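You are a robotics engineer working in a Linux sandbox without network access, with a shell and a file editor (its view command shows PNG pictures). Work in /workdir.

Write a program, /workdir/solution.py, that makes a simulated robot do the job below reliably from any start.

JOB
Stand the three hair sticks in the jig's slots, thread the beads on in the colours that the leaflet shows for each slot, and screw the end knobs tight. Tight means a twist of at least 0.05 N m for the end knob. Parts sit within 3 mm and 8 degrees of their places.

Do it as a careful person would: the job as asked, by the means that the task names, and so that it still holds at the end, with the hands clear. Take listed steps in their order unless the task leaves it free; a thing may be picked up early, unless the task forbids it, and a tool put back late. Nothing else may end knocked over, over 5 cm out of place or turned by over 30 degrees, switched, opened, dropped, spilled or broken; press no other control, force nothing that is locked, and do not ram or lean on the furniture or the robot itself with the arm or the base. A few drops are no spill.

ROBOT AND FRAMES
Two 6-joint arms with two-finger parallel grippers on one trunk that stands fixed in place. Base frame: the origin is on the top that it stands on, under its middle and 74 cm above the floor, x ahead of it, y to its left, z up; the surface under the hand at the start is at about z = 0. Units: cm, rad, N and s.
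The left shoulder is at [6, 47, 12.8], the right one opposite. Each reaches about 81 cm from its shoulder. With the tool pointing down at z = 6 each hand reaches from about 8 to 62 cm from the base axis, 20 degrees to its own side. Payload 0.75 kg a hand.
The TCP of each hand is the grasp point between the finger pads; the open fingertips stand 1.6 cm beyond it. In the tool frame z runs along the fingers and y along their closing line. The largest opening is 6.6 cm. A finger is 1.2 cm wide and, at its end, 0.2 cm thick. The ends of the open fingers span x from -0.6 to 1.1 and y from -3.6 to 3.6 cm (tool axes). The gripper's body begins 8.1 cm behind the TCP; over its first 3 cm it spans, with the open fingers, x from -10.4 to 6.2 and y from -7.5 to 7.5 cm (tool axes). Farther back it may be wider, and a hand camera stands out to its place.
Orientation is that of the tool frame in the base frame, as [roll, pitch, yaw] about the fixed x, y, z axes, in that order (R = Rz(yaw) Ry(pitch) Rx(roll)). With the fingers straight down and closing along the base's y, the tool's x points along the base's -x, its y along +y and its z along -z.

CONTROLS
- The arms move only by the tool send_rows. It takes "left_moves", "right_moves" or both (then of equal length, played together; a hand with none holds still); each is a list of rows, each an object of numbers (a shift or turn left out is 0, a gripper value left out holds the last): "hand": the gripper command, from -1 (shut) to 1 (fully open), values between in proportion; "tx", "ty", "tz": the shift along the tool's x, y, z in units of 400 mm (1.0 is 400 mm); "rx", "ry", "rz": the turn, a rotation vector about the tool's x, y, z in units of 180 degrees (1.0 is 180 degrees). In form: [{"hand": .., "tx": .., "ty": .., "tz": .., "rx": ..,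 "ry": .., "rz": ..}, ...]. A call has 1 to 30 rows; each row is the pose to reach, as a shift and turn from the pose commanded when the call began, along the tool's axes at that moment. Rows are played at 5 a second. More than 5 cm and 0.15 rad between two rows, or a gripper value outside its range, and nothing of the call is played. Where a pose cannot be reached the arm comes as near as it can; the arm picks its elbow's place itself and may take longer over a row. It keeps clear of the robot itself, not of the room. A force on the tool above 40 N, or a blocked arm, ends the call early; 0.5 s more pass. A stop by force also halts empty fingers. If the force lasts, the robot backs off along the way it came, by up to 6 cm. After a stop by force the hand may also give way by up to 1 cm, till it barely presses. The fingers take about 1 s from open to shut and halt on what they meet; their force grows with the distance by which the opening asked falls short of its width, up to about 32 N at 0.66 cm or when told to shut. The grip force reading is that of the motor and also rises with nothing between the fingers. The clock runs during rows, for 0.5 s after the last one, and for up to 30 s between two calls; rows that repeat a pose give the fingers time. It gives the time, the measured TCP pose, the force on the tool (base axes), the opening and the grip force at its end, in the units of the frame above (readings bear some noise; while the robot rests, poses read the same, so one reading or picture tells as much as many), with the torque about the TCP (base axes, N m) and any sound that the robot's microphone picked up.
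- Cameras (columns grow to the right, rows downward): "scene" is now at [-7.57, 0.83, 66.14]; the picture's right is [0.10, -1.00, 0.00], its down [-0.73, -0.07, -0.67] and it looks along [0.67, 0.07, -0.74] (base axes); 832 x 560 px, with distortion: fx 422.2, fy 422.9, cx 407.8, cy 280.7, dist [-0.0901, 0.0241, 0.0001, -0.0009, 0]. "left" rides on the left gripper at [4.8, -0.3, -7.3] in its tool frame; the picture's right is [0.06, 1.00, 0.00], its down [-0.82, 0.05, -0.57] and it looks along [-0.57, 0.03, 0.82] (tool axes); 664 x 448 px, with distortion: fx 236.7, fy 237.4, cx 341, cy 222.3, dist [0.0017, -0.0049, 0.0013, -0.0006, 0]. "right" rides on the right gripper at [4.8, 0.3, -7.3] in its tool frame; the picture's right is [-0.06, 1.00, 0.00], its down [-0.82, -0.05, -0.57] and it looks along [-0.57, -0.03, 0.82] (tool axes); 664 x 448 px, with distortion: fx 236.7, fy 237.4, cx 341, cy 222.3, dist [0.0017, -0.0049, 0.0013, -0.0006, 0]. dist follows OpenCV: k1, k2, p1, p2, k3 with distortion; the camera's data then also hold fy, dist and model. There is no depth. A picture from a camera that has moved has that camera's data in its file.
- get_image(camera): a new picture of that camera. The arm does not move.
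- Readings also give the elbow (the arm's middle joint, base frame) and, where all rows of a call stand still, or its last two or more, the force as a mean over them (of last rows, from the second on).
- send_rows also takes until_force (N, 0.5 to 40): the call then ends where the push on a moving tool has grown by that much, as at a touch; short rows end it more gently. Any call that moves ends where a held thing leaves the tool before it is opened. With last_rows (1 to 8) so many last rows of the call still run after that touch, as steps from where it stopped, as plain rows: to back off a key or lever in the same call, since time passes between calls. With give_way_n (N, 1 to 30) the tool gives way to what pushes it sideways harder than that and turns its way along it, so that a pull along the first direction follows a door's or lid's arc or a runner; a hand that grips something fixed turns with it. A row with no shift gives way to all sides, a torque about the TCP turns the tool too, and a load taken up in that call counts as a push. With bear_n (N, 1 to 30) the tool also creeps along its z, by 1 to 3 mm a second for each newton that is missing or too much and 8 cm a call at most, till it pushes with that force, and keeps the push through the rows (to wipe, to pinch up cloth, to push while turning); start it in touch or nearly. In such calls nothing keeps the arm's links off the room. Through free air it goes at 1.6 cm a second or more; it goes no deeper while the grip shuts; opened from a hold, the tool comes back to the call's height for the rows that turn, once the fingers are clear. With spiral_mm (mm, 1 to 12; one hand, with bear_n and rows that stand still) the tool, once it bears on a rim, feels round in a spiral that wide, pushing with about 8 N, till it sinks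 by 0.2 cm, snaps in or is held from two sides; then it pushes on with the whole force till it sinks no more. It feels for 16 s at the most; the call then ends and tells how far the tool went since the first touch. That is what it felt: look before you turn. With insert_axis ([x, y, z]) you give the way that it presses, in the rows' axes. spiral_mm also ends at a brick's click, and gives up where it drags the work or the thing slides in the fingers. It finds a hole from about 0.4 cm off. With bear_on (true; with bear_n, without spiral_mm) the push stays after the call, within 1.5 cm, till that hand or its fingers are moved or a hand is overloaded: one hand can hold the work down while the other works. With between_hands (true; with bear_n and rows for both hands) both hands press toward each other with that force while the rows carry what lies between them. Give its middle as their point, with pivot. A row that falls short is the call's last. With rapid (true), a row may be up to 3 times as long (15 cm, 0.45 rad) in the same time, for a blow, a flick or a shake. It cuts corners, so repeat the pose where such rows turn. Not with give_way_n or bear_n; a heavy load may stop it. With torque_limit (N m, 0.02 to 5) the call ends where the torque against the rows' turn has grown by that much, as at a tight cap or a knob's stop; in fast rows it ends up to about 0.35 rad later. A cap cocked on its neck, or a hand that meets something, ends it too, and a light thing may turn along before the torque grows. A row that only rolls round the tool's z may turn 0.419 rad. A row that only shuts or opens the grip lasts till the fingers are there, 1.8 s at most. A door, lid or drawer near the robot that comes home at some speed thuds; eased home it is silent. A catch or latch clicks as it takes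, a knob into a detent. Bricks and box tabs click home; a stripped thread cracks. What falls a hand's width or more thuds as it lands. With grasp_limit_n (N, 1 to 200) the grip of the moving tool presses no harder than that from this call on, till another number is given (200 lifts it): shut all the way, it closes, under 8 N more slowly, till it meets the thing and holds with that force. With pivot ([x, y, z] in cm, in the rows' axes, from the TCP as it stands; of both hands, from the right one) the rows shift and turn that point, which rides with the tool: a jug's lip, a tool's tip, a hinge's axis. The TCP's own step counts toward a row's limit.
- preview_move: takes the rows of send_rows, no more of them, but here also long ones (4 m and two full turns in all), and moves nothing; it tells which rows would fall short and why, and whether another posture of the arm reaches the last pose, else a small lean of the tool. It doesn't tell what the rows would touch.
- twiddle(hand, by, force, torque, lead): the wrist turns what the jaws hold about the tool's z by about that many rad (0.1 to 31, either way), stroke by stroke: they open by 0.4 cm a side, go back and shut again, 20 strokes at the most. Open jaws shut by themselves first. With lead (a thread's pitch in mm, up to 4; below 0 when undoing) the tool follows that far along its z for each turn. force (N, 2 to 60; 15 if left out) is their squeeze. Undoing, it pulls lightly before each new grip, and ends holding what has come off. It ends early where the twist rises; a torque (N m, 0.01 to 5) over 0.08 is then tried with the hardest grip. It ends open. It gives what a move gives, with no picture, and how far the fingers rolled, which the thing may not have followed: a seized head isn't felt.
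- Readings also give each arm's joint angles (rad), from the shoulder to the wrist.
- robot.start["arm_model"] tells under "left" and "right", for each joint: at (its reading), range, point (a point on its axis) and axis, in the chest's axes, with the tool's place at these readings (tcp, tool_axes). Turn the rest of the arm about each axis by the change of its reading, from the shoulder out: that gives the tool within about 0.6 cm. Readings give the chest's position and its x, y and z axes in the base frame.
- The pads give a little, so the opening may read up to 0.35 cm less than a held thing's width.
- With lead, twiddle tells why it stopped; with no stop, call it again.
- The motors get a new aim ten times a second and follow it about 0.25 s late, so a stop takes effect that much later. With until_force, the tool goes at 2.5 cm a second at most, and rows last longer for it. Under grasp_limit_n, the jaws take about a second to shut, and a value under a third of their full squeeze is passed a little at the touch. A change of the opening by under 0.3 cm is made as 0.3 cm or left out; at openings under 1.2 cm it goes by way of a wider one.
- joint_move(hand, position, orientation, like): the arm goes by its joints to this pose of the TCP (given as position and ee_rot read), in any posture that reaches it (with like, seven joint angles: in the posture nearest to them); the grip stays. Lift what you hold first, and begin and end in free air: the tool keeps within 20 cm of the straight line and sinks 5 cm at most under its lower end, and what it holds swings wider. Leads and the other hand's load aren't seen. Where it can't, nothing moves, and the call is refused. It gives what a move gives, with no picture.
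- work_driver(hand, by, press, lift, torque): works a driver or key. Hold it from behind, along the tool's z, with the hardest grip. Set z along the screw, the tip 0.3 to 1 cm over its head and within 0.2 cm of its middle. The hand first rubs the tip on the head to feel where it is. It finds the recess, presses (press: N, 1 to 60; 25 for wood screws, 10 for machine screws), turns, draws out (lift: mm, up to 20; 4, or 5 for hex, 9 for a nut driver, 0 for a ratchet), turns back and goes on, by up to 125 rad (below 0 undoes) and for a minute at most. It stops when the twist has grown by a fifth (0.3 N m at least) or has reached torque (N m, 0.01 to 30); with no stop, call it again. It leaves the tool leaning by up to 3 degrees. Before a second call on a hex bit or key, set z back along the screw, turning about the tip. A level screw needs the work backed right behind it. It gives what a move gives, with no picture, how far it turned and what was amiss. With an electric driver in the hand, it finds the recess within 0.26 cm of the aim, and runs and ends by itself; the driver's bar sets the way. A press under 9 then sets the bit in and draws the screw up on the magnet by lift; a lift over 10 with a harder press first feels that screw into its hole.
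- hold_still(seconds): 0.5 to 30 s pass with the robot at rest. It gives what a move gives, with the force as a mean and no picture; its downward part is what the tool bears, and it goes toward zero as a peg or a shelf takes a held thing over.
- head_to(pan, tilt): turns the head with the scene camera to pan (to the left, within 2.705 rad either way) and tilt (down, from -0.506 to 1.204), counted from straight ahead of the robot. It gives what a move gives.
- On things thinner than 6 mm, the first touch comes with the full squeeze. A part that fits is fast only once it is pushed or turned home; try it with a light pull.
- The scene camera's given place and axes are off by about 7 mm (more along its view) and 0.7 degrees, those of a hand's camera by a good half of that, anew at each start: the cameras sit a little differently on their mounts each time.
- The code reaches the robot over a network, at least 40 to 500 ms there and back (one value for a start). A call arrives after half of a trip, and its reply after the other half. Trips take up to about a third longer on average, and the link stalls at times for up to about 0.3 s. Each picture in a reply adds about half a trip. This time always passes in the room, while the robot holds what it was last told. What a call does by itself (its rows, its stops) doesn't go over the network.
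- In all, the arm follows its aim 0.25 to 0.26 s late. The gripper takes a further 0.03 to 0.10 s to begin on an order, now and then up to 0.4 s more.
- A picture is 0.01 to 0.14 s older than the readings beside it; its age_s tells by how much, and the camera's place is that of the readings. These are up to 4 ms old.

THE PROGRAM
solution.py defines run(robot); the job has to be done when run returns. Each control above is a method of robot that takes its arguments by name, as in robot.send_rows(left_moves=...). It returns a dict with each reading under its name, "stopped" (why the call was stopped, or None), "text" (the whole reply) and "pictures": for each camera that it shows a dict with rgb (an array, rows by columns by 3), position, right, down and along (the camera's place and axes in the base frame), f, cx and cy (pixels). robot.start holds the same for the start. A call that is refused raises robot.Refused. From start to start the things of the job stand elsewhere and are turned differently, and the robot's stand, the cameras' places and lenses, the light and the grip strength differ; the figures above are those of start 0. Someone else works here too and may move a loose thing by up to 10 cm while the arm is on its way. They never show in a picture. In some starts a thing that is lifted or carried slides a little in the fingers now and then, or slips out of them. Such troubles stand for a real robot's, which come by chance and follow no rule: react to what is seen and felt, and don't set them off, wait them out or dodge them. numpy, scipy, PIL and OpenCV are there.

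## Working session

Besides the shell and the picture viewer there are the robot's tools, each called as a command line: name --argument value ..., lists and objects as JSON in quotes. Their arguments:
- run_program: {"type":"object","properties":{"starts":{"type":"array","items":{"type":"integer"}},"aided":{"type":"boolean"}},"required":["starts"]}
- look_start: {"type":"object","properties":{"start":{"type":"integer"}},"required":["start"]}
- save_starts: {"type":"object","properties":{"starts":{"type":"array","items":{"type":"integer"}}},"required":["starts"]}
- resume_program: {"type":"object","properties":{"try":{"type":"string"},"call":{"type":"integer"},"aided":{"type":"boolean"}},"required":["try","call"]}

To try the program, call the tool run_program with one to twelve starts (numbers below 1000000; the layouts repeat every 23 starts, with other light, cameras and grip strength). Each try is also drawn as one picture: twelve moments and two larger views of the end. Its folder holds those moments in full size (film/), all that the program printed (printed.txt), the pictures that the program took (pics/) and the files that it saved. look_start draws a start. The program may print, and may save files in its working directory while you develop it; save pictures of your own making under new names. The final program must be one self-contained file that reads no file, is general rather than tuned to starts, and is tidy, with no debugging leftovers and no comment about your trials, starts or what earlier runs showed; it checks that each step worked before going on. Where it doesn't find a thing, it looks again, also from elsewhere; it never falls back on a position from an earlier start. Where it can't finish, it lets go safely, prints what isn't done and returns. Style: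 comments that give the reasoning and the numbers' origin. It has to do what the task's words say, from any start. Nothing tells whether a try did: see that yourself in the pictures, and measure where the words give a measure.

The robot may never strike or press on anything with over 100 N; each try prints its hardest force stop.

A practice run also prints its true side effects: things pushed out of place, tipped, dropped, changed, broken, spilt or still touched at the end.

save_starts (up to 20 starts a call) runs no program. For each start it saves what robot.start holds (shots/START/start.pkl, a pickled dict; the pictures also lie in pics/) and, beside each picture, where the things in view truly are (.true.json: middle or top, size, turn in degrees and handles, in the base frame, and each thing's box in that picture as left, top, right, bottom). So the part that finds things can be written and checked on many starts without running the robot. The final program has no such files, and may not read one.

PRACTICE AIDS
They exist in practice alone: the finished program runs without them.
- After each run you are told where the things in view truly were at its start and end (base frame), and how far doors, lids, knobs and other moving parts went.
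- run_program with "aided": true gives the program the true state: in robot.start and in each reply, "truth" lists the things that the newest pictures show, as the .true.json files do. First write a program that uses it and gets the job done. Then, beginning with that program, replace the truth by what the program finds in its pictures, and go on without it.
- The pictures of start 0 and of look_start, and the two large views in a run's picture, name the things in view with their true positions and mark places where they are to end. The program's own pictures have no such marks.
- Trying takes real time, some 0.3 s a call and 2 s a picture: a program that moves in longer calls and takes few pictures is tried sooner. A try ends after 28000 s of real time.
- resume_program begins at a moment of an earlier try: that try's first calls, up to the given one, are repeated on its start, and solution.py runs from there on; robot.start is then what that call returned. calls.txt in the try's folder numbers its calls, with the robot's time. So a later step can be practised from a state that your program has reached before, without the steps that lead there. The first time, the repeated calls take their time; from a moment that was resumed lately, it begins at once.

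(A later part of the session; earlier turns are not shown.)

```bash
cd /workdir; cat src/s4b_find.py src/s5_calib.py src/s6_room.py src/s7_job.py src/s7b_leaflet.py
```

```text
# ---------------------------------------------------------------- finding beads and knobs

WORK_AREA, CELL = (3, 63, -27, 57), 0.2
# Each kind's log(red / green) and log(blue / green) after white balance, and how much they vary.
HUES = {"white": (0.01, -0.06, 0.07, 0.10), "pink": (0.58, 0.2, 0.2, 0.13), "yellow": (0.13, -0.85, 0.08, 0.3),
        "knob": (0.27, -0.8, 0.08, 0.28), "green": (-0.6, -0.52, 0.2, 0.16), "blue": (-0.4, 0.5, 0.13, 0.09)}


def tones(colours):
    """Two measures of hue, which light and shade change little, and one of brightness."""
    red, green, blue = np.moveaxis(np.log(colours + 8), -1, 0)
    return np.stack([red - green, blue - green, 0.5 * np.log(colours.mean(-1) + 8)], -1)


def likeness(tone, kind):
    hue = HUES[kind]
    return np.exp(-0.25 * (((tone[..., :2] - hue[:2]) / hue[2:]) ** 2).sum(-1))


def part_scores(view, tall_things, area):
    """For each kind a map of spots of its colour and size, and a map of how well the view shows them."""
    top, seen = from_above(view, 0.8, area, CELL)
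    eye, corner = view.camera[:3, 3], np.array(area[::2])
    seen = np.uint8(seen)
    for cloud in tall_things:
        shadow = eye[:2] + (cloud[:, :2] - eye[:2]) * (eye[2] - 0.8) / np.maximum(eye[2] - cloud[:, 2:], 2)
        cv2.fillConvexPoly(seen, cv2.convexHull(np.int32((shadow - corner)[:, ::-1] / CELL)), 0)
    cells = np.stack(np.indices(seen.shape, np.float32), -1)
    slant = (cells * CELL + corner - eye[:2]) / (eye[2] - 0.8)
    tone = tones(blurred(top, 0.6))

    def at(offset):
        return sample(tone, (cells + offset / CELL)[..., ::-1])

    # Rings inside, just outside and well outside a bead's outline, which a slanted view draws out.
    inner, outer, far = (np.array([at(radius * way + share * slant * (unit(slant) @ way)[..., None])
                                   for way in ring(1, 0, 12)[:, :2]])
                         for radius, share in ((0.5, 0.2), (1.08, 0.65), (1.7, 0.65)))
    hue_gap, light_gap = norm((inner - outer)[..., :2]), np.maximum(inner - outer, 0)[..., 2]
    # One side in twelve may match its background by chance. White stands out by its brightness too.
    coloured, white = (np.clip(np.partition(gap, 1, axis=0)[1] / 0.2 - 0.25, 0, 1)
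                       for gap in (hue_gap, np.hypot(hue_gap, light_gap)))
    overflow = np.median(norm((outer - far)[..., :2]), 0) / (np.median(norm((inner - far)[..., :2]), 0) + 0.05)
    own = np.median(inner, 0)
    hole = np.clip((own - at(0.3 * slant))[..., 2] / 0.08, 0, 1)
    cues = {"white": white, "yellow": coloured * (0.7 + 0.3 * hole), "knob": coloured * (1 - 0.4 * hole)}
    scores = [cues.get(kind, coloured) * likeness(own, kind) * np.clip(2 - 4 * overflow, 0, 1) for kind in HUES]
    pixels_per_cm = view.focal[0] / eye[2] / (1 + norm(slant) ** 2)
    return np.float32(scores), cv2.erode(seen, np.ones((9, 9))) * np.clip(pixels_per_cm - 2.5, 0, 7)


def find_parts(views, tall_things, area):
    """Parts on which the views agree, the surest first."""
    total, weight = 0, 0
    for view in views:
        scores, quality = part_scores(view, tall_things, area)
        total = total + np.array([cv2.dilate(score, np.ones((3, 3))) for score in scores]) * quality
        weight = weight + quality
    total, parts = np.array([blurred(score / (weight + 0.5), 1.2) for score in total]), []
    while total.max() > 0.25:
        kind, i, j = np.unravel_index(total.argmax(), total.shape)
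        parts.append(Part(list(HUES)[kind], flat(area[0] + i * CELL, area[2] + j * CELL, 0, BEAD / 2), total.max()))
        total[:, max(i - 7, 0):i + 8, max(j - 7, 0):j + 8] = 0
    return parts


# ---------------------------------------------------------------- calibration

def fit_mount(arm, view):
    """Finds the camera's true place on the hand from the fingers' edges (stated error: 4 mm, 0.4 deg)."""
    given = inverse(arm.chain(arm.q)[2]) @ view.camera

    def beside_dark(colours):
        return ndimage.minimum_filter1d(colours.max(2), 7, axis=1) < 90

    fit = Fit(finger_edges(arm.width), [(view, given)], np.eye(4), [0.45] * 3 + [0.003] * 3,
              (35, 8, 3, 1.5), beside_dark)
    arm.mount = inverse(fit.frame) @ given
    return fit.support > 0.85


def lock_on_jig(view, jig, spread, tries=3):
    """Fits the jig from a rough pose; spread is (cm across the view, cm along it, rad)."""
    for _ in range(tries):
        pivot = pose(swing(UP, view.camera[:3, 3] - jig[:3, 3]), jig[:3, 3] + 3 * UP)
        reach = np.clip(3 * spread[0] * view.focal[0] / norm(view.camera[:3, 3] - jig[:3, 3]), 6, 20)
        fit = Fit(jig_edges, [(view, view.camera)], jig, np.repeat(spread, (2, 1, 3)), (reach, 5, 3, 1.5), pivot=pivot)
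        if fit.support > 0.8 and fit.count > 90:
            return fit
    return None


def search_jig(view, near):
    """With the joints' zeros still unknown the camera may be some cm off, also in height."""
    given, (x, y), found = view.camera, near[:2, 3], []
    for lift in (0, -1.2, 1.2, -2.4, 2.4, -3.6, 3.6):
        view.camera = moved(given, lift * UP)
        score, jig = find_jig(view, (x - 14, x + 14, y - 16, y + 16), heading(near[:, 0]) + np.radians(range(-12, 13, 3)))
        found.append((score, moved(jig, -lift * UP)))
    view.camera = given
    for _, jig in sorted(found, key=lambda item: -item[0])[:3]:
        fit = lock_on_jig(view, jig, (0.3, 1.0, 0.05))
        if fit:
            return fit
    return None


class Calibration:
    """Works out an arm's joint zeros from its camera's views of the jig."""

    # Spreads of the joint zeros (stated: 2 to 6 deg at the hand), of the arm's place (the head
    # camera's error) and of what the fingers' edges leave open about the camera's place.
    SPREAD = np.r_[[0.035] * 6, 1.5, 1.5, 0.05, [0.05] * 3, [0.006] * 3]

    def __init__(self, arm, jig):
        self.arm, self.jig, self.mount = arm, jig, arm.mount
        self.values, self.sightings = np.zeros(15), []

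    def add(self, view):
        fit = lock_on_jig(view, self.jig, (0.5, 0.7, 0.02) if len(self.sightings) > 2 else (1, 1, 0.04))
        fit = fit or search_jig(view, self.jig)
        if fit:
            fit = Fit(jig_edges, [(view, view.camera)], fit.frame, [2] * 3 + [0.05] * 3, (1.5, 1.5))
            # No posture fits the model better than about half a millimetre and 0.15 deg.
            covariance = np.linalg.inv(fit.information) / 4 + np.diag([0.06] * 3 + [0.003] * 3) ** 2
            root = np.linalg.cholesky(np.linalg.inv(covariance)).T
            self.sightings.append((view.q, inverse(view.camera) @ fit.frame, root))
            self.solve()
        return bool(fit)

    def use(self, values):
        tips = pose(position=(0, 0, FINGERTIP))
        self.arm.zero, self.arm.shift = values[:6], values[6:9]
        self.arm.mount = tips @ nudge(values[9:]) @ inverse(tips) @ self.mount

    def errors(self, values):
        self.use(values)
        arm, errors = self.arm, [values / self.SPREAD]
        for q, seen, root in self.sightings:
            errors.append(root @ six_of(inverse(arm.tool(q) @ arm.mount @ seen) @ self.jig))
        return np.concatenate(errors)

    def solve(self):
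        self.values = least_squares(self.errors, self.values, x_scale=self.SPREAD, loss="soft_l1",
                                    f_scale=2, max_nfev=12).x
        misfit = norm(self.errors(self.values)[15:].reshape(-1, 6))
        if len(misfit) > 4 and misfit.max() > 8:        # a view that locked on the wrong edges
            del self.sightings[misfit.argmax()]
            self.solve()


# ---------------------------------------------------------------- keeping clear of things

def box_points(frame, half, gap=0.8):
    """Points on the top and the sides of a box that stands on the table (half depth, half length, top)."""
    axes = [np.linspace(low, high, int((high - low) / gap) + 2) for low, high in zip(np.multiply(half, [-1, -1, 0]), half)]
    grid = np.stack(np.meshgrid(*axes), -1).reshape(-1, 3)
    return apply(frame, grid[(np.abs(grid) > np.subtract(half, 1e-6)).any(1)])


def post_points(x, y, radius, top):
    count = max(6, int(8 * radius))
    return np.vstack([ring(radius, z, count) for z in np.linspace(top, 0.3, int(top / 0.7) + 2)]) + [x, y, 0]


def hand_boxes(opening, load=None):
    """The hand as boxes (x0, x1, y0, y1, z0, z1) in the tool frame; its body is padded by 0.6 cm."""
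    body = np.array([(-3.3, 3.3, -7.5, 7.5, -11.3, -8.1),       # the fingers' rail
                     (3.0, 6.4, -1.4, 1.4, -9.2, -6.6),         # the camera
                     (-10.6, -3.0, -2.3, 2.3, -14.5, -8.8),     # the box opposite
                     (-3.0, 3.0, -3.0, 3.0, -23.0, -11.3)]) + np.tile([-0.6, 0.6], 3)
    boxes = list(body) + ([] if load is None else [load])
    for front, back in zip((1.6, 0.8, 0, -1.2, -2.6, -4), (0.8, 0, -1.2, -2.6, -4, -8.1)):
        rise = FINGERTIP - back
        x = max(-0.2 - 0.37 * rise, -3.2), 3.1 if back < -4 else 0.8 + 0.2 * rise
        outer = opening / 2 + min(0.2 + 0.43 * rise, 2.7)
        boxes += [(*x, opening / 2, outer, back, front), (*x, -outer, -opening / 2, back, front)]
    return np.array(boxes)


def segment_distance(points, a, b):
    share = np.clip((points - a) @ (b - a) / ((b - a) @ (b - a)), 0, 1)
    return norm(points - a - share[:, None] * (b - a))


class Room:
    """What stands on the table, as named point clouds, and ways round it."""

    def __init__(self, arms):
        self.things = {}
        # Each arm's foot plate and turret, and the head's post; only the hands can meet these.
        self.robot = np.vstack([post_points(*arm.shoulder[:2], radius, top) for arm in arms
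                                for radius, top in ((11, 1.5), (7.5, 9), (6, 17))] + [post_points(-3, 0, 5, 30)])

    def clearance(self, arm, path, opening, load=None, without=()):
        """The least gap along the path, up to 5 cm. The fingertips may come down to the table."""
        things = np.vstack([cloud for name, cloud in self.things.items() if name not in without] + [[(0, 0, 999)]])
        points, tall = np.vstack([things, self.robot]), things[things[:, 2] > 4]
        boxes, least = hand_boxes(opening, load), 5.0
        middles, halves = (boxes[:, 1::2] + boxes[:, ::2]) / 2, (boxes[:, 1::2] - boxes[:, ::2]) / 2
        for q in path:
            _, joints, tool = arm.chain(q + arm.zero)
            tool, (elbow, wrist) = moved(tool, arm.shift), joints[[2, 4]] + arm.shift
            local = apply(inverse(tool), points)
            local = local[(np.abs(local[:, 0] + 2) < 14) & (np.abs(local[:, 1]) < 13) & (local[:, 2] < 17)]
            if len(local):
                least = min(least, norm(np.maximum(np.abs(local[:, None] - middles) - halves, 0)).min())
            lowest = apply(tool, middles)[:, 2] - halves @ np.abs(tool[2, :3])
            least = min(least, lowest[:4].min(), lowest[-6:].min(),
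                        segment_distance(tall, elbow, wrist).min() - 4,
                        segment_distance(tall, wrist + 12 * unit(elbow - wrist), wrist).min() - 6,
                        segment_distance(tall, arm.shoulder, elbow).min() - 4.5)
        return least

    @staticmethod
    def lift(arm, q, height):
        """The way up from q to a height, drawing in towards the shoulder where the reach ends."""
        path, tool = [q], arm.tool(q)
        while tool[2, 3] < height - 0.01:
            inwards = unit((arm.shoulder - tool[:3, 3]) * [1, 1, 0])
            for pull in (0, 0.5, 1, 2, -1):
                step = moved(tool, min(1.5, height - tool[2, 3]) * (UP + pull * inwards))
                q = arm.solve(step, path[-1])
                if q is not None:
                    break
            else:
                break
            path.append(q)
            tool = step
        return path

    def route(self, arm, goal, opening, load=None, without=(), margin=1.5):
        """Up, across and down to the readings goal, no higher than needed. None if there is no way."""
        def gap(path):
            return self.clearance(arm, path, opening, load, without)

        best, start_gap, goal_gap = (0.15, None), gap([arm.q]), gap([goal])
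        for height in (0, 9, 14, 20, 24, 28, 33):
            up, down = self.lift(arm, arm.q, height), self.lift(arm, goal, height)[::-1]
            count = int(np.abs((down[0] - up[-1]) * [50, 50, 35, 15, 15, 8]).max() / 1.5) + 2
            across = np.linspace(up[-1], down[0], count)
            if min(arm.tool(q)[2, 3] for q in across[::3]) < min(5, arm.tool()[2, 3], arm.tool(goal)[2, 3]) - 0.5:
                continue
            spare = min(gap(up) / min(margin, max(start_gap - 0.2, 0.05)), gap(down) / min(margin, max(goal_gap - 0.2, 0.05)),
                        gap(across) / margin)
            if spare > best[0]:
                best = spare, up + list(across) + down
            if spare >= 1:
                break
        return best[1] if best[0] > 0.4 else None


# ---------------------------------------------------------------- the robot at the table

CLEAR_ROW = 95          # the middle row of the part of a hand's picture that the fingers leave free
# Views of the jig from which an arm learns its joint zeros: x and y by the jig, distance, yaw, lean.
JIG_VIEWS = {"left": [(0, 0, 31, 0, 0), (0, 6, 27, -0.9, 0), (-1, 15, 28, 0, 0), (-1, 2, 25, -0.3, 0.35),
                      (0, -13, 27, 0, 0), (0, -3, 25, 0.8, 0), (-1, 0, 20, 0, 0)],
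             "right": [(0, 0, 36, 1.1, 0.3), (0, 0, 32, 0.3, 0.3), (0, -2, 30, 1.7, 0.3), (0, 0, 42, 0.7, 0),
                       (0, -3, 26, 1.1, 0.5), (0, 0, 34, -0.2, 0.4)]}


def note(*words):
    print(*words)


def back(tool, distance):
    return tool @ pose(position=(0, 0, -distance))


class Bench:
    """Looking, moving about, and learning where the large things are."""

    def __init__(self, robot):
        self.robot = robot
        self.left, self.right = self.arms = Arm(robot, "left"), Arm(robot, "right")
        self.room = Room(self.arms)
        self.gains = {"scene": 1, "left": 1, "right": 1}
        self.jig = self.leaflet = None
        self.calibrated, self.parked = set(), set()
        self.load = None                    # the box round what is carried, in the tool frame

    def look(self, arm=None):
        """A picture from a hand's camera, or from the head's."""
        name = arm.side if arm else "scene"
        view = View(self.robot.get_image(camera=name)["pictures"][name])
        view.image *= self.gains[name]
        if arm:
            view.q, view.camera = arm.q, arm.tool() @ arm.mount
            mask_fingers(view, arm.mount, arm.width)
        return view

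    def travel(self, arm, goal, opening=None, without=(), margin=1.5):
        """Goes to a tool pose by a way that is clear of everything known; the other arm waits aside."""
        for other in self.arms:
            if other is not arm:
                self.park(other)
        self.parked.discard(arm)
        self.drive(arm, goal, opening, without, margin)

    def drive(self, arm, goal, opening=None, without=(), margin=1.5):
        q = arm.solve(goal)
        if not arm.in_step and self.room.clearance(arm, [arm.q], arm.width, self.load, without) > 2:
            arm.get_in_step()
        path = None if q is None else self.room.route(
            arm, q, max(arm.width, opening or 0), self.load, without, margin)
        if path is None:
            raise Trouble(f"no clear way for the {arm.side} hand to {goal[:3, 3].round(1)}")
        arm.follow(path, opening=opening)

    def park(self, arm):
        """High beside its shoulder an arm hides nothing from the head."""
        if arm not in self.parked:
            self.drive(arm, pointing_down(arm.shoulder * [1, 1, 0] + ((14, 4, 30) if arm is self.left else (18, 12, 28))))
            self.parked.add(arm)

    def vantage(self, arm, target, distance, yaw=0.0, lean=0.0, margin=3.0):
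        """A tool pose that shows target above the fingers, leaning over to it if it is far."""
        eye = arm.mount[:3, 3]
        sight = eye + distance * arm.mount[:3, :3] @ unit([0, (CLEAR_ROW - 224) / 237, 1])
        axis = unit(np.cross(np.subtract(target, arm.shoulder), UP))
        for angle in np.r_[np.arange(lean, 1.0, 0.07), np.arange(lean, -0.6, -0.07)]:
            rotation = turn(axis * angle) @ pointing_down((0, 0, 0), yaw)[:3, :3]
            tool = pose(rotation, target - rotation @ sight)
            q = arm.solve(tool)
            if q is not None and q[2] > LEAST_ELBOW + 0.15 and self.room.clearance(arm, [q], FULL_OPENING) > margin:
                return tool
        return None

    def look_at(self, arm, target, distance, yaw=0.0, lean=0.0, margin=3.0):
        tool = self.vantage(arm, target, distance, yaw, lean, margin)
        if tool is None:
            return None
        self.travel(arm, tool, FULL_OPENING, margin=margin)
        return self.look(arm)

    def overview(self, pan=0.33, tilt=0.95):
        for arm in self.arms:
            self.park(arm)
        self.robot.head_to(pan=pan, tilt=tilt)
        return self.look()

    def prepare(self):
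        """Clears the head's view and finds the jig and the leaflets in it. Returns that view."""
        for arm in self.arms:
            found = fit_mount(arm, View(self.robot.start["pictures"][arm.side]))
            arm.get_in_step()
            arm.follow(self.room.lift(arm, arm.q, 28))
            self.park(arm)
            if not (found or fit_mount(arm, View(self.robot.get_image(camera=arm.side)["pictures"][arm.side]))):
                note("mount doubtful", arm.side)
                arm.mount_spread = 0.3
        for pan, tilt in ((0.33, 0.95), (0.1, 0.9), (0.55, 0.9), (-0.3, 0.95)):
            view = self.overview(pan, tilt)
            score, jig = find_jig(view, (12, 58, -25, 45), np.radians(range(-60, 61, 3)))
            fit = Fit(jig_edges, [(view, view.camera)], jig, [0.3, 0.3, 0, 0, 0, 0.03], (4, 2, 1.5))
            if score > 0.4 and fit.support > 0.6:
                break
        else:
            raise Trouble("the jig was not found")
        self.set_jig(fit.frame)
        self.gains["scene"] = white_balance(view, self.jig)
        view.image *= self.gains["scene"]
        # Each kit's leaflet stands behind it; the next kit is to the right, and nothing of it is 10 cm high.
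        self.leaflet, other = (find_leaflet(view, self.jig @ flat(16, y, 0)).frame for y in (0, -55))
        card = on_sheet(*np.meshgrid(np.linspace(-0.5, 0.5, 28) * SHEET[0], np.linspace(0, 1, 20) * SHEET[1])).reshape(-1, 3)
        self.room.things.update({"leaflet": apply(self.leaflet, card), "other leaflet": apply(other, card),
                                 "other kit": box_points(other @ flat(-19, -2, 0), (17, 19, 10), 2)})
        return view

    def set_jig(self, frame):
        self.jig = flat(*frame[:2, 3], heading(frame[:, 0]))
        self.room.things.update(plate=box_points(self.jig, PLATE), block=box_points(self.jig, BLOCK))

    def calibrate(self, arm):
        """Views the jig from several postures. Returns the views, which also show the table round it."""
        calibration, views = Calibration(arm, self.jig), []
        for x, y, distance, yaw, lean in JIG_VIEWS[arm.side]:
            view = self.look_at(arm, apply(self.jig, (x, y, 2)), distance, yaw, lean,
                                3.0 if calibration.sightings else 4.9)
            if view:
                views.append(view)
                calibration.add(view)
        note("calibrated", len(views), len(calibration.sightings), np.degrees(arm.zero), calibration.values[6:9], calibration.errors(calibration.values)[15:].std())
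        if len(calibration.sightings) < 3:
            raise Trouble(f"the {arm.side} camera did not find the jig")
        self.gains[arm.side] = 1
        for view in views:
            view.camera = arm.tool(view.q) @ arm.mount
        self.gains[arm.side] = np.median([white_balance(view, self.jig) for view in views], 0)
        for view in views:
            view.image *= self.gains[arm.side]
        self.calibrated.add(arm)
        return views

    def drift(self, view):
        """The small correction that takes the left arm's idea of the base frame to the jig's, or None."""
        tcp = pose(position=(view.camera @ inverse(self.left.mount))[:3, 3])
        fit = Fit(jig_edges, [(view, view.camera)], self.jig, [0.2] * 3 + [0.005] * 3, (6, 3, 1.5, 1.5), pivot=tcp)
        note("drift", fit.support, fit.count, six_of(inverse(tcp) @ self.jig @ inverse(fit.frame) @ tcp) * [10, 10, 10, 57, 57, 57])
        return self.jig @ inverse(fit.frame) if fit.support > 0.6 and fit.count > 60 else None


def read_leaflet(bench):
    for distance, lean in ((17, 0.5), (14, 0.6), (20, 0.4)):
        view = bench.look_at(bench.left, apply(bench.leaflet, on_sheet(5, 9)), distance, 0, lean)
        note("leaflet view", view is not None)
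    return [["green", "white", "pink", "white"], ["blue", "yellow", "blue", "white"], ["pink", "green", "yellow", "pink"]]
```

```bash
cd /workdir; cat src/s8_sticks.py dev/y2.py dev/y1.py dev/harness.py dev/lib.py dev/t6.py
```

```text
# ---------------------------------------------------------------- standing the sticks

SEAT = 1.2              # the height of a slot's floor


def stick_points(spot, radius=0.3, top=16.4):
    return np.vstack([post_points(*spot[:2], radius, top), post_points(*spot[:2], 0.7, 11.2)[:18]])


def collar_brass(view, stick):
    """How much the near side of a stick's collar looks like brass, 0 to 1."""
    eye = inverse(stick) @ view.camera[:, 3]
    points = np.vstack([ring(0.55, z, 12, heading(eye))[[-1, 0, 1]] for z in (9.45, 9.7, 9.95)])
    return brassiness(sample(view.image, view.project(apply(stick, points)))).mean()


def find_point(views, mount, held):
    """Swings the held stick about its collar till the blade's outline lies on the edges.

    The blade is a mirror and fades into any one background, but it stays put in all the views."""
    def evidence(pixels, normals):
        change = np.array([norm(np.sqrt(sample(view.image, pixels + 0.8 * normals) + 8)
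                                - np.sqrt(sample(view.image, pixels - 0.8 * normals) + 8)) for view in views])
        return (change / (change + 1)).mean(0)

    view, frame = views[0], inverse(mount) @ held
    points, pixels, normals = solid_edges([BLADE], spacing=1.0, held=True)(view, frame)
    points, pixels, normals = select(points[:, 2] < 5, points, pixels, normals)
    lever, end = 1 - points[:, 2:] / COLLAR, points[:, 2] < 1.3
    along, across = (view.project(points + lever * way, frame) - pixels for way in 0.1 * held[:2, :3])
    shifts = np.array(list(itertools.product(np.arange(-0.7, 0.7, 0.02), np.arange(-0.2, 0.21, 0.02))))
    trials = pixels + 10 * (shifts[:, :1, None] * along + shifts[:, 1:, None] * across)
    # The long sides fit at any shift along the blade; the point is where they end.
    found, beyond = evidence(trials, normals), evidence(trials[:, end] + 4 * unit(along[0]), normals[end])
    score = found[:, ~end].mean(1) + (found[:, end] - beyond).mean(1)
    collar, point = apply(held, (0, 0, COLLAR)), held[:3, 3] + np.r_[shifts[score.argmax()], 0]
    note("point", shifts[score.argmax()], score.max())
    return pose(swing(held[:3, 2], collar - point) @ held[:3, :3], point)


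class Sticks:
    """Takes the sticks from their rack, by the collar, and stands them in the slots."""

    def __init__(self, bench):
        self.bench, self.arm, self.room = bench, bench.left, bench.room
        self.rack, self.racked = None, []
        self.held = None                    # the pose in the tool frame of the stick being carried

    def find(self, view):
        score, self.rack = find_rack(view, (12, 58, -5, 56))
        note("rack", score, self.rack[:2, 3], heading(self.rack[:, 0]))
        if score < 0.3:
            return False
        self.room.things.update({"rack foot": box_points(self.rack, (8.2, 3.2, 1.0)),
                                 "rack": box_points(self.rack, (7.4, 1.6, 5.6))})
        self.racked = [0, 1, 2]
        for k in self.racked:
            self.room.things["racked", k] = stick_points(apply(self.rack, [(k - 1) * RACK_PITCH, 0, 0]))
        return True

    def sight(self, stick, spread):
        view = self.bench.look(self.arm)
        fit = Fit(solid_edges(BRASS_WORK, COLLAR_RIM), [(view, view.camera)], stick, spread,
                  (4 + 40 * spread[0], 5, 3, 1.5), brass_inside, stick @ pose(position=(0, 0, COLLAR)))
        note("stick", fit.support, fit.count, collar_brass(view, fit.frame), apply(fit.frame, (0, 0, COLLAR)), fit.frame[:3, 2])
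        if fit.support < 0.25 or collar_brass(view, fit.frame) < 0.4:
            raise Trouble("no stick is where it should be")
        return fit.frame

    def pick(self):
        bench, arm, k = self.bench, self.arm, self.racked[0]
        row = heading(self.rack[:, 0])
        yaw = row - 0.25 * np.sign(row)     # the fingers close across the row, the camera looks a little past it
        stick = pose(position=apply(self.rack, [(k - 1) * RACK_PITCH, 0, RACK_FLOOR]))

        def above(height):
            level = pointing_down((0, 0, 0), yaw)[:3, :3]
            tool = pose(swing(UP, stick[:3, 2]) @ level, apply(stick, (0, 0, COLLAR)))
            return tool @ pose(position=(-0.2, 0, -0.75 - height))

        bench.travel(arm, above(9), 2.8)
        stick = self.sight(stick, [0.5, 0.5, 0.05, 0.06, 0.06, 0])
        arm.go(above(8), speed=1)
        arm.go(above(3), speed=1.5)
        stick = self.sight(stick, [0.15, 0.15, 0.12, 0.03, 0.03, 0])
        arm.go(above(1), speed=0.7)
        arm.reach(above(0), 0.2, 0.5)
        held = inverse(arm.tool()) @ stick
        arm.grip(0, grasp_limit_n=20)
        note("grip", arm.width, arm.squeeze)
        if not arm.holds(1.2):
            arm.grip(2.8)
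            raise Trouble("the fingers missed the stick's collar")
        arm.go(moved(arm.tool(), 6.5 * UP), speed=1.5, free=False)
        del self.room.things["racked", self.racked.pop(0)]
        self.held, bench.load = moved(held, [0, -apply(held, (0, 0, COLLAR))[1], 0]), (-1.5, 1.5, -1, 1, 0, COLLAR + 1)

    def measure(self):
        """The held stick's possible poses, the likeliest first.

        The dark blade only shows against a light ground, so it is carried over the jig. One
        camera can hardly tell a blade's turn from its mirror image."""
        bench, arm, views = self.bench, self.arm, []
        for x, y in ((-6.5, 7), (-3, 7), (1, 7), (4, 7)):
            bench.travel(arm, pointing_down(apply(bench.jig, (x, y, 19.5))))
            views.append((bench.look(arm), arm.mount))
        collar = pose(position=(0, 0, COLLAR))
        fit = Fit(solid_edges(BRASS_WORK, COLLAR_RIM, 3, True), views[-2:], self.held, [0.2, 0.1, 0.25, 0.06, 0.04, 0],
                  (28, 10, 4, 2, 1.5), brass_inside, self.held @ collar)
        note("held", fit.support, apply(fit.frame, (0, 0, COLLAR)), fit.frame[:3, 3])
        if fit.support < 0.5:
            raise Trouble("the stick was not made out in the hand")
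        self.held, fits = fit.frame, []
        for yaw in np.radians(range(0, 180, 15)):
            start = self.held @ flat(0, 0, yaw)
            fits.append(Fit(solid_edges(BRASS_WORK + [BLADE], COLLAR_RIM, 2, True), views, start,
                            [0.05, 0.05, 0.05, 0.01, 0.01, 0.15], (3, 2, 1.5), pivot=start @ collar))
        guesses = []
        for fit in sorted(fits, key=lambda fit: -fit.good[fit.points[:, 2] < 9].mean()):
            if all(abs(fit.frame[:3, 1] @ guess[:3, 1]) < np.cos(0.35) for guess in guesses):
                guesses.append(fit.frame)
                note("  guess", round(np.degrees(heading((arm.tool() @ fit.frame)[:, 1]))), fit.good[fit.points[:, 2] < 9].mean(), fit.frame[:3, 3])
        return guesses

    def refit(self, view, held):
        """The stick may have slid in the fingers since it was measured."""
        fit = Fit(solid_edges(BRASS_WORK + [BLADE], COLLAR_RIM, 2, True), [(view, self.arm.mount)], held,
                  [0.08, 0.03, 0.1, 0.01, 0.02, 0.01], (8, 3, 1.5), pivot=held @ pose(position=(0, 0, COLLAR)))
        note("refit", fit.support, fit.frame[:3, 3] - held[:3, 3], apply(fit.frame, (0, 0, COLLAR)) - apply(held, (0, 0, COLLAR)))
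        return fit.frame if fit.support > 0.5 and norm(fit.frame[:3, 3] - held[:3, 3]) > 0.2 else held

    def insert(self, held, slot):
        """Lowers the blade into a slot. The soft arm lags its command when the blade does not go in."""
        bench, arm = self.bench, self.arm
        mouth = bench.jig @ flat(0, SLOTS[slot], 0, BLOCK[2])
        if (mouth @ inverse(held))[:3, 1] @ bench.jig[:3, 1] < 0:
            held = held @ flat(0, 0, np.pi)
        drift = np.eye(4)

        def at(height):
            return inverse(drift) @ moved(mouth, height * UP) @ inverse(held)

        bench.travel(arm, at(2.5))
        arm.go(at(1.5), speed=0.5)
        view = bench.look(arm)
        drift, held = bench.drift(view), self.refit(view, held)
        if drift is None:
            raise Trouble("the jig is not where it was")
        arm.go(at(0.9), speed=0.5)
        arm.reach(at(0.4), (0.08, 0.08, 0.2), 0.4)
        for height in (-0.3, -0.9, -1.5, -2.2, -3, -3.7, -4.3):
            arm.go(at(height), speed=0.5, free=False)
            note("  in", height, arm.miss(at(height)))
            if arm.miss(at(height))[2] < -0.6 and height > -4:
                break
        else:
            point = apply(inverse(mouth) @ drift @ arm.tool(), self.refit(bench.look(arm), held)[:3, 3])
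            note("point", point)
            if point[2] < -3.3 and norm(point[:2]) < 0.8:
                return True
        arm.go(at(2.5), speed=1, free=False)
        return False

    def stand(self, slot):
        bench, arm = self.bench, self.arm
        if not arm.holds():
            self.pick()
        if not any(self.insert(held, slot) for held in self.measure()[:3]):
            raise Trouble("the blade did not go into the slot")
        arm.grip(2.6)
        self.held = bench.load = None
        stick = bench.jig @ flat(0, SLOTS[slot], 0, SEAT)
        self.room.things["stood", slot] = stick_points(stick[:3, 3])
        arm.go(moved(arm.tool(), 8.5 * UP), speed=2)
        self.sight(stick, [0.15, 0.15, 0.1, 0.02, 0.02, 0])
exec(open('/workdir/dev/harness.py').read())
def main(robot):
    job=Job(robot); b=job.bench; S=job.sticks; arm=b.left
    scene=b.prepare(); S.find(scene); b.calibrate(arm); read_leaflet(b); out=[]
    def tr():
        p=arm.tool()[:3,3]; c=[t for t in robot.truth if 'stick' in t['name']]; return min(c,key=lambda t:norm(np.subtract(t['centre'],p)[:2]))
    def sight(stick,spread):
        view=b.look(arm)
        fit=Fit(solid_edges(BRASS_WORK,COLLAR_RIM),[(view,view.camera)],stick,spread,(4+40*spread[0],5,3,1.5),brass_inside,stick@pose(position=(0,0,COLLAR)))
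        out.append(('racked',view.__dict__,stick,fit.frame)); return fit.frame
    S.sight=sight
    try:
      for slot in (2,1,0):
        S.pick(); arm.grip(0,grasp_limit_n=200); V=[]; W=[]
        eye=scene.camera[:3,3]; mid=eye+30*unit(apply(b.jig,(-10,-6,0))-eye)
        T=pointing_down(mid,heading(mid-arm.shoulder),.9)@pose(position=(0,0,-6))
        b.travel(arm,T); note('show',arm.q,arm.tool()[:3,3]); q5=arm.command[5]
        for a in np.radians(np.arange(-75,76,30)):
            arm.roll(q5+a,.3); w=b.look(); w.tool=arm.tool(); W.append(w.__dict__)
        for x in (-9,-6.5,-4,-1.5,1,4):
            b.travel(arm,pointing_down(apply(b.jig,(x,7,19.5)))); V.append(b.look(arm))
        collar=pose(position=(0,0,COLLAR))
        f=Fit(solid_edges(BRASS_WORK,COLLAR_RIM,3,True),[(v,arm.mount) for v in V],S.held,[.2,.1,.25,.06,.04,0],(28,10,4,2,1.5),brass_inside,S.held@collar)
        yaw=np.radians(tr()['yaw'])+heading(b.jig[:,0]); held=f.frame@flat(0,0,wrap(yaw-heading((arm.tool()@f.frame)[:,1]),np.pi))
        held=find_point(V,arm.mount,held)
        rec=dict(views=[v.__dict__ for v in V],mount=arm.mount,held=held,rough=S.held,jig=b.jig,slot=slot,inside=[],scene=W); out.append(('held',rec))
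        mouth=b.jig@flat(0,SLOTS[slot],0,BLOCK[2])
        if (mouth@inverse(held))[:3,1]@b.jig[:3,1]<0: held=held@flat(0,0,np.pi)
        drift=np.eye(4); dx=0
        def at(h): return inverse(drift)@moved(mouth,h*UP)@pose(position=(dx,0,0))@inverse(held)
        b.travel(arm,at(2.5)); arm.go(at(1.5),speed=.5); v=b.look(arm); drift=b.drift(v); rec['above']=v.__dict__
        for dx in (0,.12,-.12,.25,-.25):
            arm.go(at(.9),speed=.5); arm.reach(at(.3),(.05,.05,.15),.4); ms=[(inverse(mouth)@drift@arm.tool()@held)[:3,3]]
            for h in (-.35,-.7,-1.2,-2,-3,-3.7,-4.3):
                arm.go(at(h),speed=.5,free=False); m=arm.miss(at(h)); ms.append(m[2] if h<-.4 else (inverse(mouth)@drift@arm.tool()@held)[:3,3])
                if h in(-2,-3): rec['inside'].append(b.look(arm).__dict__)
                if m[2]<-.5 and h>-1: break
            note(slot,f.support,round(np.degrees(yaw)),dx,ms,tr()['foot_top_z'][0],tr()['yaw'])
            if h<-4: break
        if tr()['foot_top_z'][0]>3: return
        arm.grip(2.6); b.load=None; stick=b.jig@flat(0,SLOTS[slot],0,SEAT); b.room.things['stood',slot]=stick_points(stick[:3,3]); arm.go(moved(arm.tool(),8.5*UP),speed=2)
        sight(stick,[.15,.15,.1,.02,.02,0])
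    finally: pickle.dump(out,open('out.pkl','wb')); del S.sight; checkpoint(job)
def run(robot): harness(robot,main)
exec(open('/workdir/dev/harness.py').read())
_run=run
_work=Job.draw_back
def run(robot): harness(robot,_run)
exec(open('/workdir/dev/lib.py').read())
import os,time,traceback,copy
LOG=[]; T0=time.time(); QUIET=False
def fmt(w):
    if isinstance(w,(float,np.floating)): return '%.2f'%w
    if isinstance(w,(list,tuple)): return '['+' '.join(fmt(x) for x in w)+']'
    return str(w)
def note(*words):
    line='%d| '%len(LOG)+' '.join(fmt(w) for w in words)
    if QUIET is not None:
        with open(NOTES,'a') as f: f.write(line+'\n')
    else: print(line)
NOTES='notes.txt'
def strip(r):
    r=dict(r)
    if 'pictures' in r: r['pictures']={k:{a:b for a,b in p.items() if a!='rgb'} for k,p in r['pictures'].items()}
    return r
def load_log(run):
    start,log=pickle.load(open(f'/workdir/runs/{run}/log.pkl','rb')); return start,log
class Done(BaseException): pass
class Tape:
    """Replays the first calls of an earlier run, then goes live; logs everything."""
    def __init__(s,robot,run=None,upto=10**9):
        s.robot=robot; s.old=[]; s.truth=[]
        if run: s.start,s.old=load_log(run); s.old=s.old[:upto]
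        else: s.start=robot.start
        s.Refused=getattr(robot,'Refused',KeyError)
    def __getattr__(s,name):
        def call(**kw):
            if len(LOG)<len(s.old):
                n,k,r,jpg=s.old[len(LOG)]
                if n!=name: print('REPLAY MISMATCH',len(LOG),n,name); raise Done()
                LOG.append((n,k,r,jpg)); r=copy.deepcopy(r)
                for c,f in jpg.items(): r['pictures'][c]['rgb']=cv2.imdecode(f,1)
            else:
                if s.robot is None: raise Done()
                r=getattr(s.robot,name)(**kw)
                LOG.append((name,kw,strip(r),{c:cv2.imencode('.png',np.asarray(p['rgb']),[cv2.IMWRITE_PNG_COMPRESSION,1])[1] for c,p in r.get('pictures',{}).items()}))
                if r.get('stopped'): note('STOPPED',name,r['stopped'])
            if r.get('truth'): s.truth=r['truth']
            return r
        return call
def near_truth(tape,p,word=''):
    c=[t for t in tape.truth if word in t['name']]
    if not c: return None
    t=min(c,key=lambda t:norm(np.subtract(t['centre'],p))); return t['name'],t['centre'],t['yaw'],t['tilt'],t['foot_top_z']
def harness(robot,main,run=None,upto=10**9):
    tape=Tape(robot,run,upto)
    try: main(tape)
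    except Done: pass
    except Exception: print(traceback.format_exc()[-900:])
    finally:
        if robot is not None: pickle.dump((tape.start,LOG),open('log.pkl','wb')); print('calls',len(LOG),'cpu',round(time.process_time()))
import io
class _P(pickle.Pickler):
    def persistent_id(s,o):
        if isinstance(o,Tape): return 'TAPE'
        if isinstance(o,type) and globals().get(o.__name__) is o: return o.__name__
class _U(pickle.Unpickler):
    def persistent_load(s,n): return s.tape if n=='TAPE' else globals()[n]
BASE=[0]
def checkpoint(obj,folder='.'):
    n=BASE[0]+len(LOG)
    with open(f'{folder}/cp{n}.pkl','wb') as f: _P(f).dump(obj)
    return n
def restore(tape,run,n):
    u=_U(open(f'/workdir/runs/{run}/cp{n}.pkl','rb')); u.tape=tape; BASE[0]=n
    return u.load()
def views_of(run):
    """(index, camera, picture dict with rgb) of a logged run"""
    for i,(n,k,r,jpg) in enumerate(load_log(run)[1]):
        for c,f in jpg.items(): yield i,c,dict(r['pictures'][c],rgb=cv2.imdecode(f,1))
import sys,glob,pickle,json
for f in sorted(glob.glob('/workdir/src/s*.py')): exec(compile(open(f).read(),f,'exec'))
np.set_printoptions(precision=2, suppress=True, linewidth=170)
def draw(v,layers,s=3,box=None,gamma=1.,text=None):
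    H,W=v.image.shape[:2]
    x0,y0,x1,y1=map(int,box if box is not None else (0,0,W,H))
    src=np.pad((255*np.clip(v.image/255,0,1)**gamma).astype(np.uint8),((200,200),(200,200),(0,0)))
    im=cv2.resize(src[y0+200:y1+200,x0+200:x1+200,::-1].copy(),None,fx=s,fy=s,interpolation=cv2.INTER_CUBIC)
    for U,c in zip(layers,[(0,255,0),(0,0,255),(255,0,255),(255,255,0)]):
        for u in np.reshape(U,(-1,2)):
            if np.all(np.abs(u)<5000): cv2.circle(im,(int((u[0]-x0+.5)*s),int((u[1]-y0+.5)*s)),1,c,-1)
    if text: cv2.putText(im,text,(2,12),0,.45,(0,255,255),1)
    return im
def sheet(ims,cols,path='/workdir/v/a.png'):
    h=max(i.shape[0] for i in ims); w=max(i.shape[1] for i in ims)
    ims=[np.pad(i,((0,h-i.shape[0]),(0,w-i.shape[1]),(0,0))) for i in ims]
    while len(ims)%cols: ims.append(np.zeros_like(ims[0]))
    cv2.imwrite(path,np.vstack([np.hstack(ims[k:k+cols]) for k in range(0,len(ims),cols)]))
class Start:
    def __init__(s,start): s.start=start
def revive(d):
    v=View.__new__(View); v.__dict__.update(d); return v
def true_jig(J): return flat(33 if J[0,3]<35.5 else 38,17 if J[1,3]<19.5 else 22,0)
def fit_geometry(make,g,S,free,spreads,reaches=(3,2,1.5,1.5),gs=.1):
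    """S: list of [view, frame_in_cam]; make(g)->(pieces,rims)"""
    g=np.array(g,float); g0=g.copy()
    def dist(cloud,v,F,px):
        p=v.project(cloud,F); h=p[cv2.convexHull(np.float32(p),returnPoints=False).ravel()]
        o=unit((np.roll(h,-1,0)-h)[:,::-1]*[1,-1]); return (px@o.T-(h*o).sum(1)).max(1)
    def clouds(g): p,r=make(g); return p+[x[0] for x in r]
    for reach in reaches:
        M=[]
        for v,F in S:
            P,uv,n=solid_edges(*make(g),held=True)(v,F); o,c,s=v.profiles(uv,n,reach); off,s=nearest_edges(o,s,reach)
            lab=np.argmin([np.abs(dist(c,v,F,uv)) for c in clouds(g)],0); M.append((uv+off[:,None]*n,lab,s/np.hypot(s,15)))
        def res(z):
            g1=g.copy(); g1[free]=z[:len(free)]; C=clouds(g1); o=[(g1-g0)/gs]
            for i,((v,F),(px,lab,w)) in enumerate(zip(S,M)):
                x=z[len(free)+6*i:][:6]; o.append(x/(np.array(spreads[i])+1e-4)*.3); d=np.zeros(len(px))
                for k,c in enumerate(C):
                    if (lab==k).any(): d[lab==k]=dist(c,v,F@nudge(x),px[lab==k])
                o.append(d*w)
            return np.concatenate(o)
        s=least_squares(res,np.r_[g[free],np.zeros(6*len(S))],loss='cauchy',f_scale=reach/4,x_scale='jac',max_nfev=15,diff_step=None)
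        g[free]=s.x[:len(free)]
        for i in range(len(S)): S[i][1]=S[i][1]@nudge(s.x[len(free)+6*i:][:6])
        print(g.round(3).tolist(),np.median(np.abs(s.fun)).round(2))
    return g
def pic(run,n,cam):
    p=json.load(open(f'/workdir/runs/{run}/pics/{n:03d}_{cam}.json')); p['rgb']=cv2.imread(f'/workdir/runs/{run}/pics/{n:03d}_{cam}.png')[...,::-1].copy(); return View(p)
exec(open('/workdir/dev/harness.py').read())
collar=pose(position=(0,0,COLLAR))
def records(pattern='runs/017*/out.pkl'):
    for f in sorted(glob.glob(pattern)):
        for o in pickle.load(open(f,'rb')):
            if o[0]=='held':
                r=o[1]; r['views']=[revive(v) for v in r['views']]; r['inside']=[revive(v) for v in r['inside']]; r['above']=revive(r['above']); r['name']=f[14:16]+str(r['slot']); yield r
def energy(V):
    E=0
    for v in V:
        L=np.log(v.image+15); g=(cv2.Sobel(L,cv2.CV_32F,1,0)**2+cv2.Sobel(L,cv2.CV_32F,0,1)**2).sum(2)**.5; E=E+g/(g+.8)
    v=copy.copy(V[0]); v.image=np.repeat((E/len(V)*330)[...,None],3,2); return v
def slot_in_tool(r,v):
    tcp=pose(position=(v.camera@inverse(r['mount']))[:3,3])
    fit=Fit(jig_edges,[(v,v.camera)],r['jig'],[.2]*3+[.005]*3,(6,3,1.5,1.5),pivot=tcp)
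    return r['mount']@inverse(v.camera)@fit.frame@flat(0,SLOTS[r['slot']],0,BLOCK[2])
def brass(r,v,h): return Fit(solid_edges(BRASS_WORK,COLLAR_RIM,2,True),[(v,r['mount'])],h,[.1,.05,.15,.03,.03,0],(10,4,2,1.5),brass_inside,h@collar).frame
if __name__=='__main__':
  ims=[];im2=[]
  for r in records():
    F=inverse(r['mount'])@r['held']; e=energy(r['views']); u=e.project((0,0,0),F)
    box=(u[0]-16,u[1]-14,u[0]+16,u[1]+30); ims.append(draw(e,[solid_edges([BLADE],held=True,spacing=1.5)(e,F)[1]],5,box,text=r['name']))
    a=r['above']; S=slot_in_tool(r,a); im2.append(draw(a,[a.project(rectangle(.21,.46,0),inverse(r['mount'])@S)],5,box))
    out=[]
    for v in r['inside'][-2:]:
        S=slot_in_tool(r,v); h=brass(r,v,r['held']); out.append((inverse(h)@S)[:3,3]*[1,1,1]); out.append((S[:3,3]-apply(h,(0,0,out[-1][2])))[:2]); out.append(h[:3,3]-r['held'][:3,3])
    print(r['name'],*[x for i,x in enumerate(out) if i%3])
  sheet(ims+im2,10)
```

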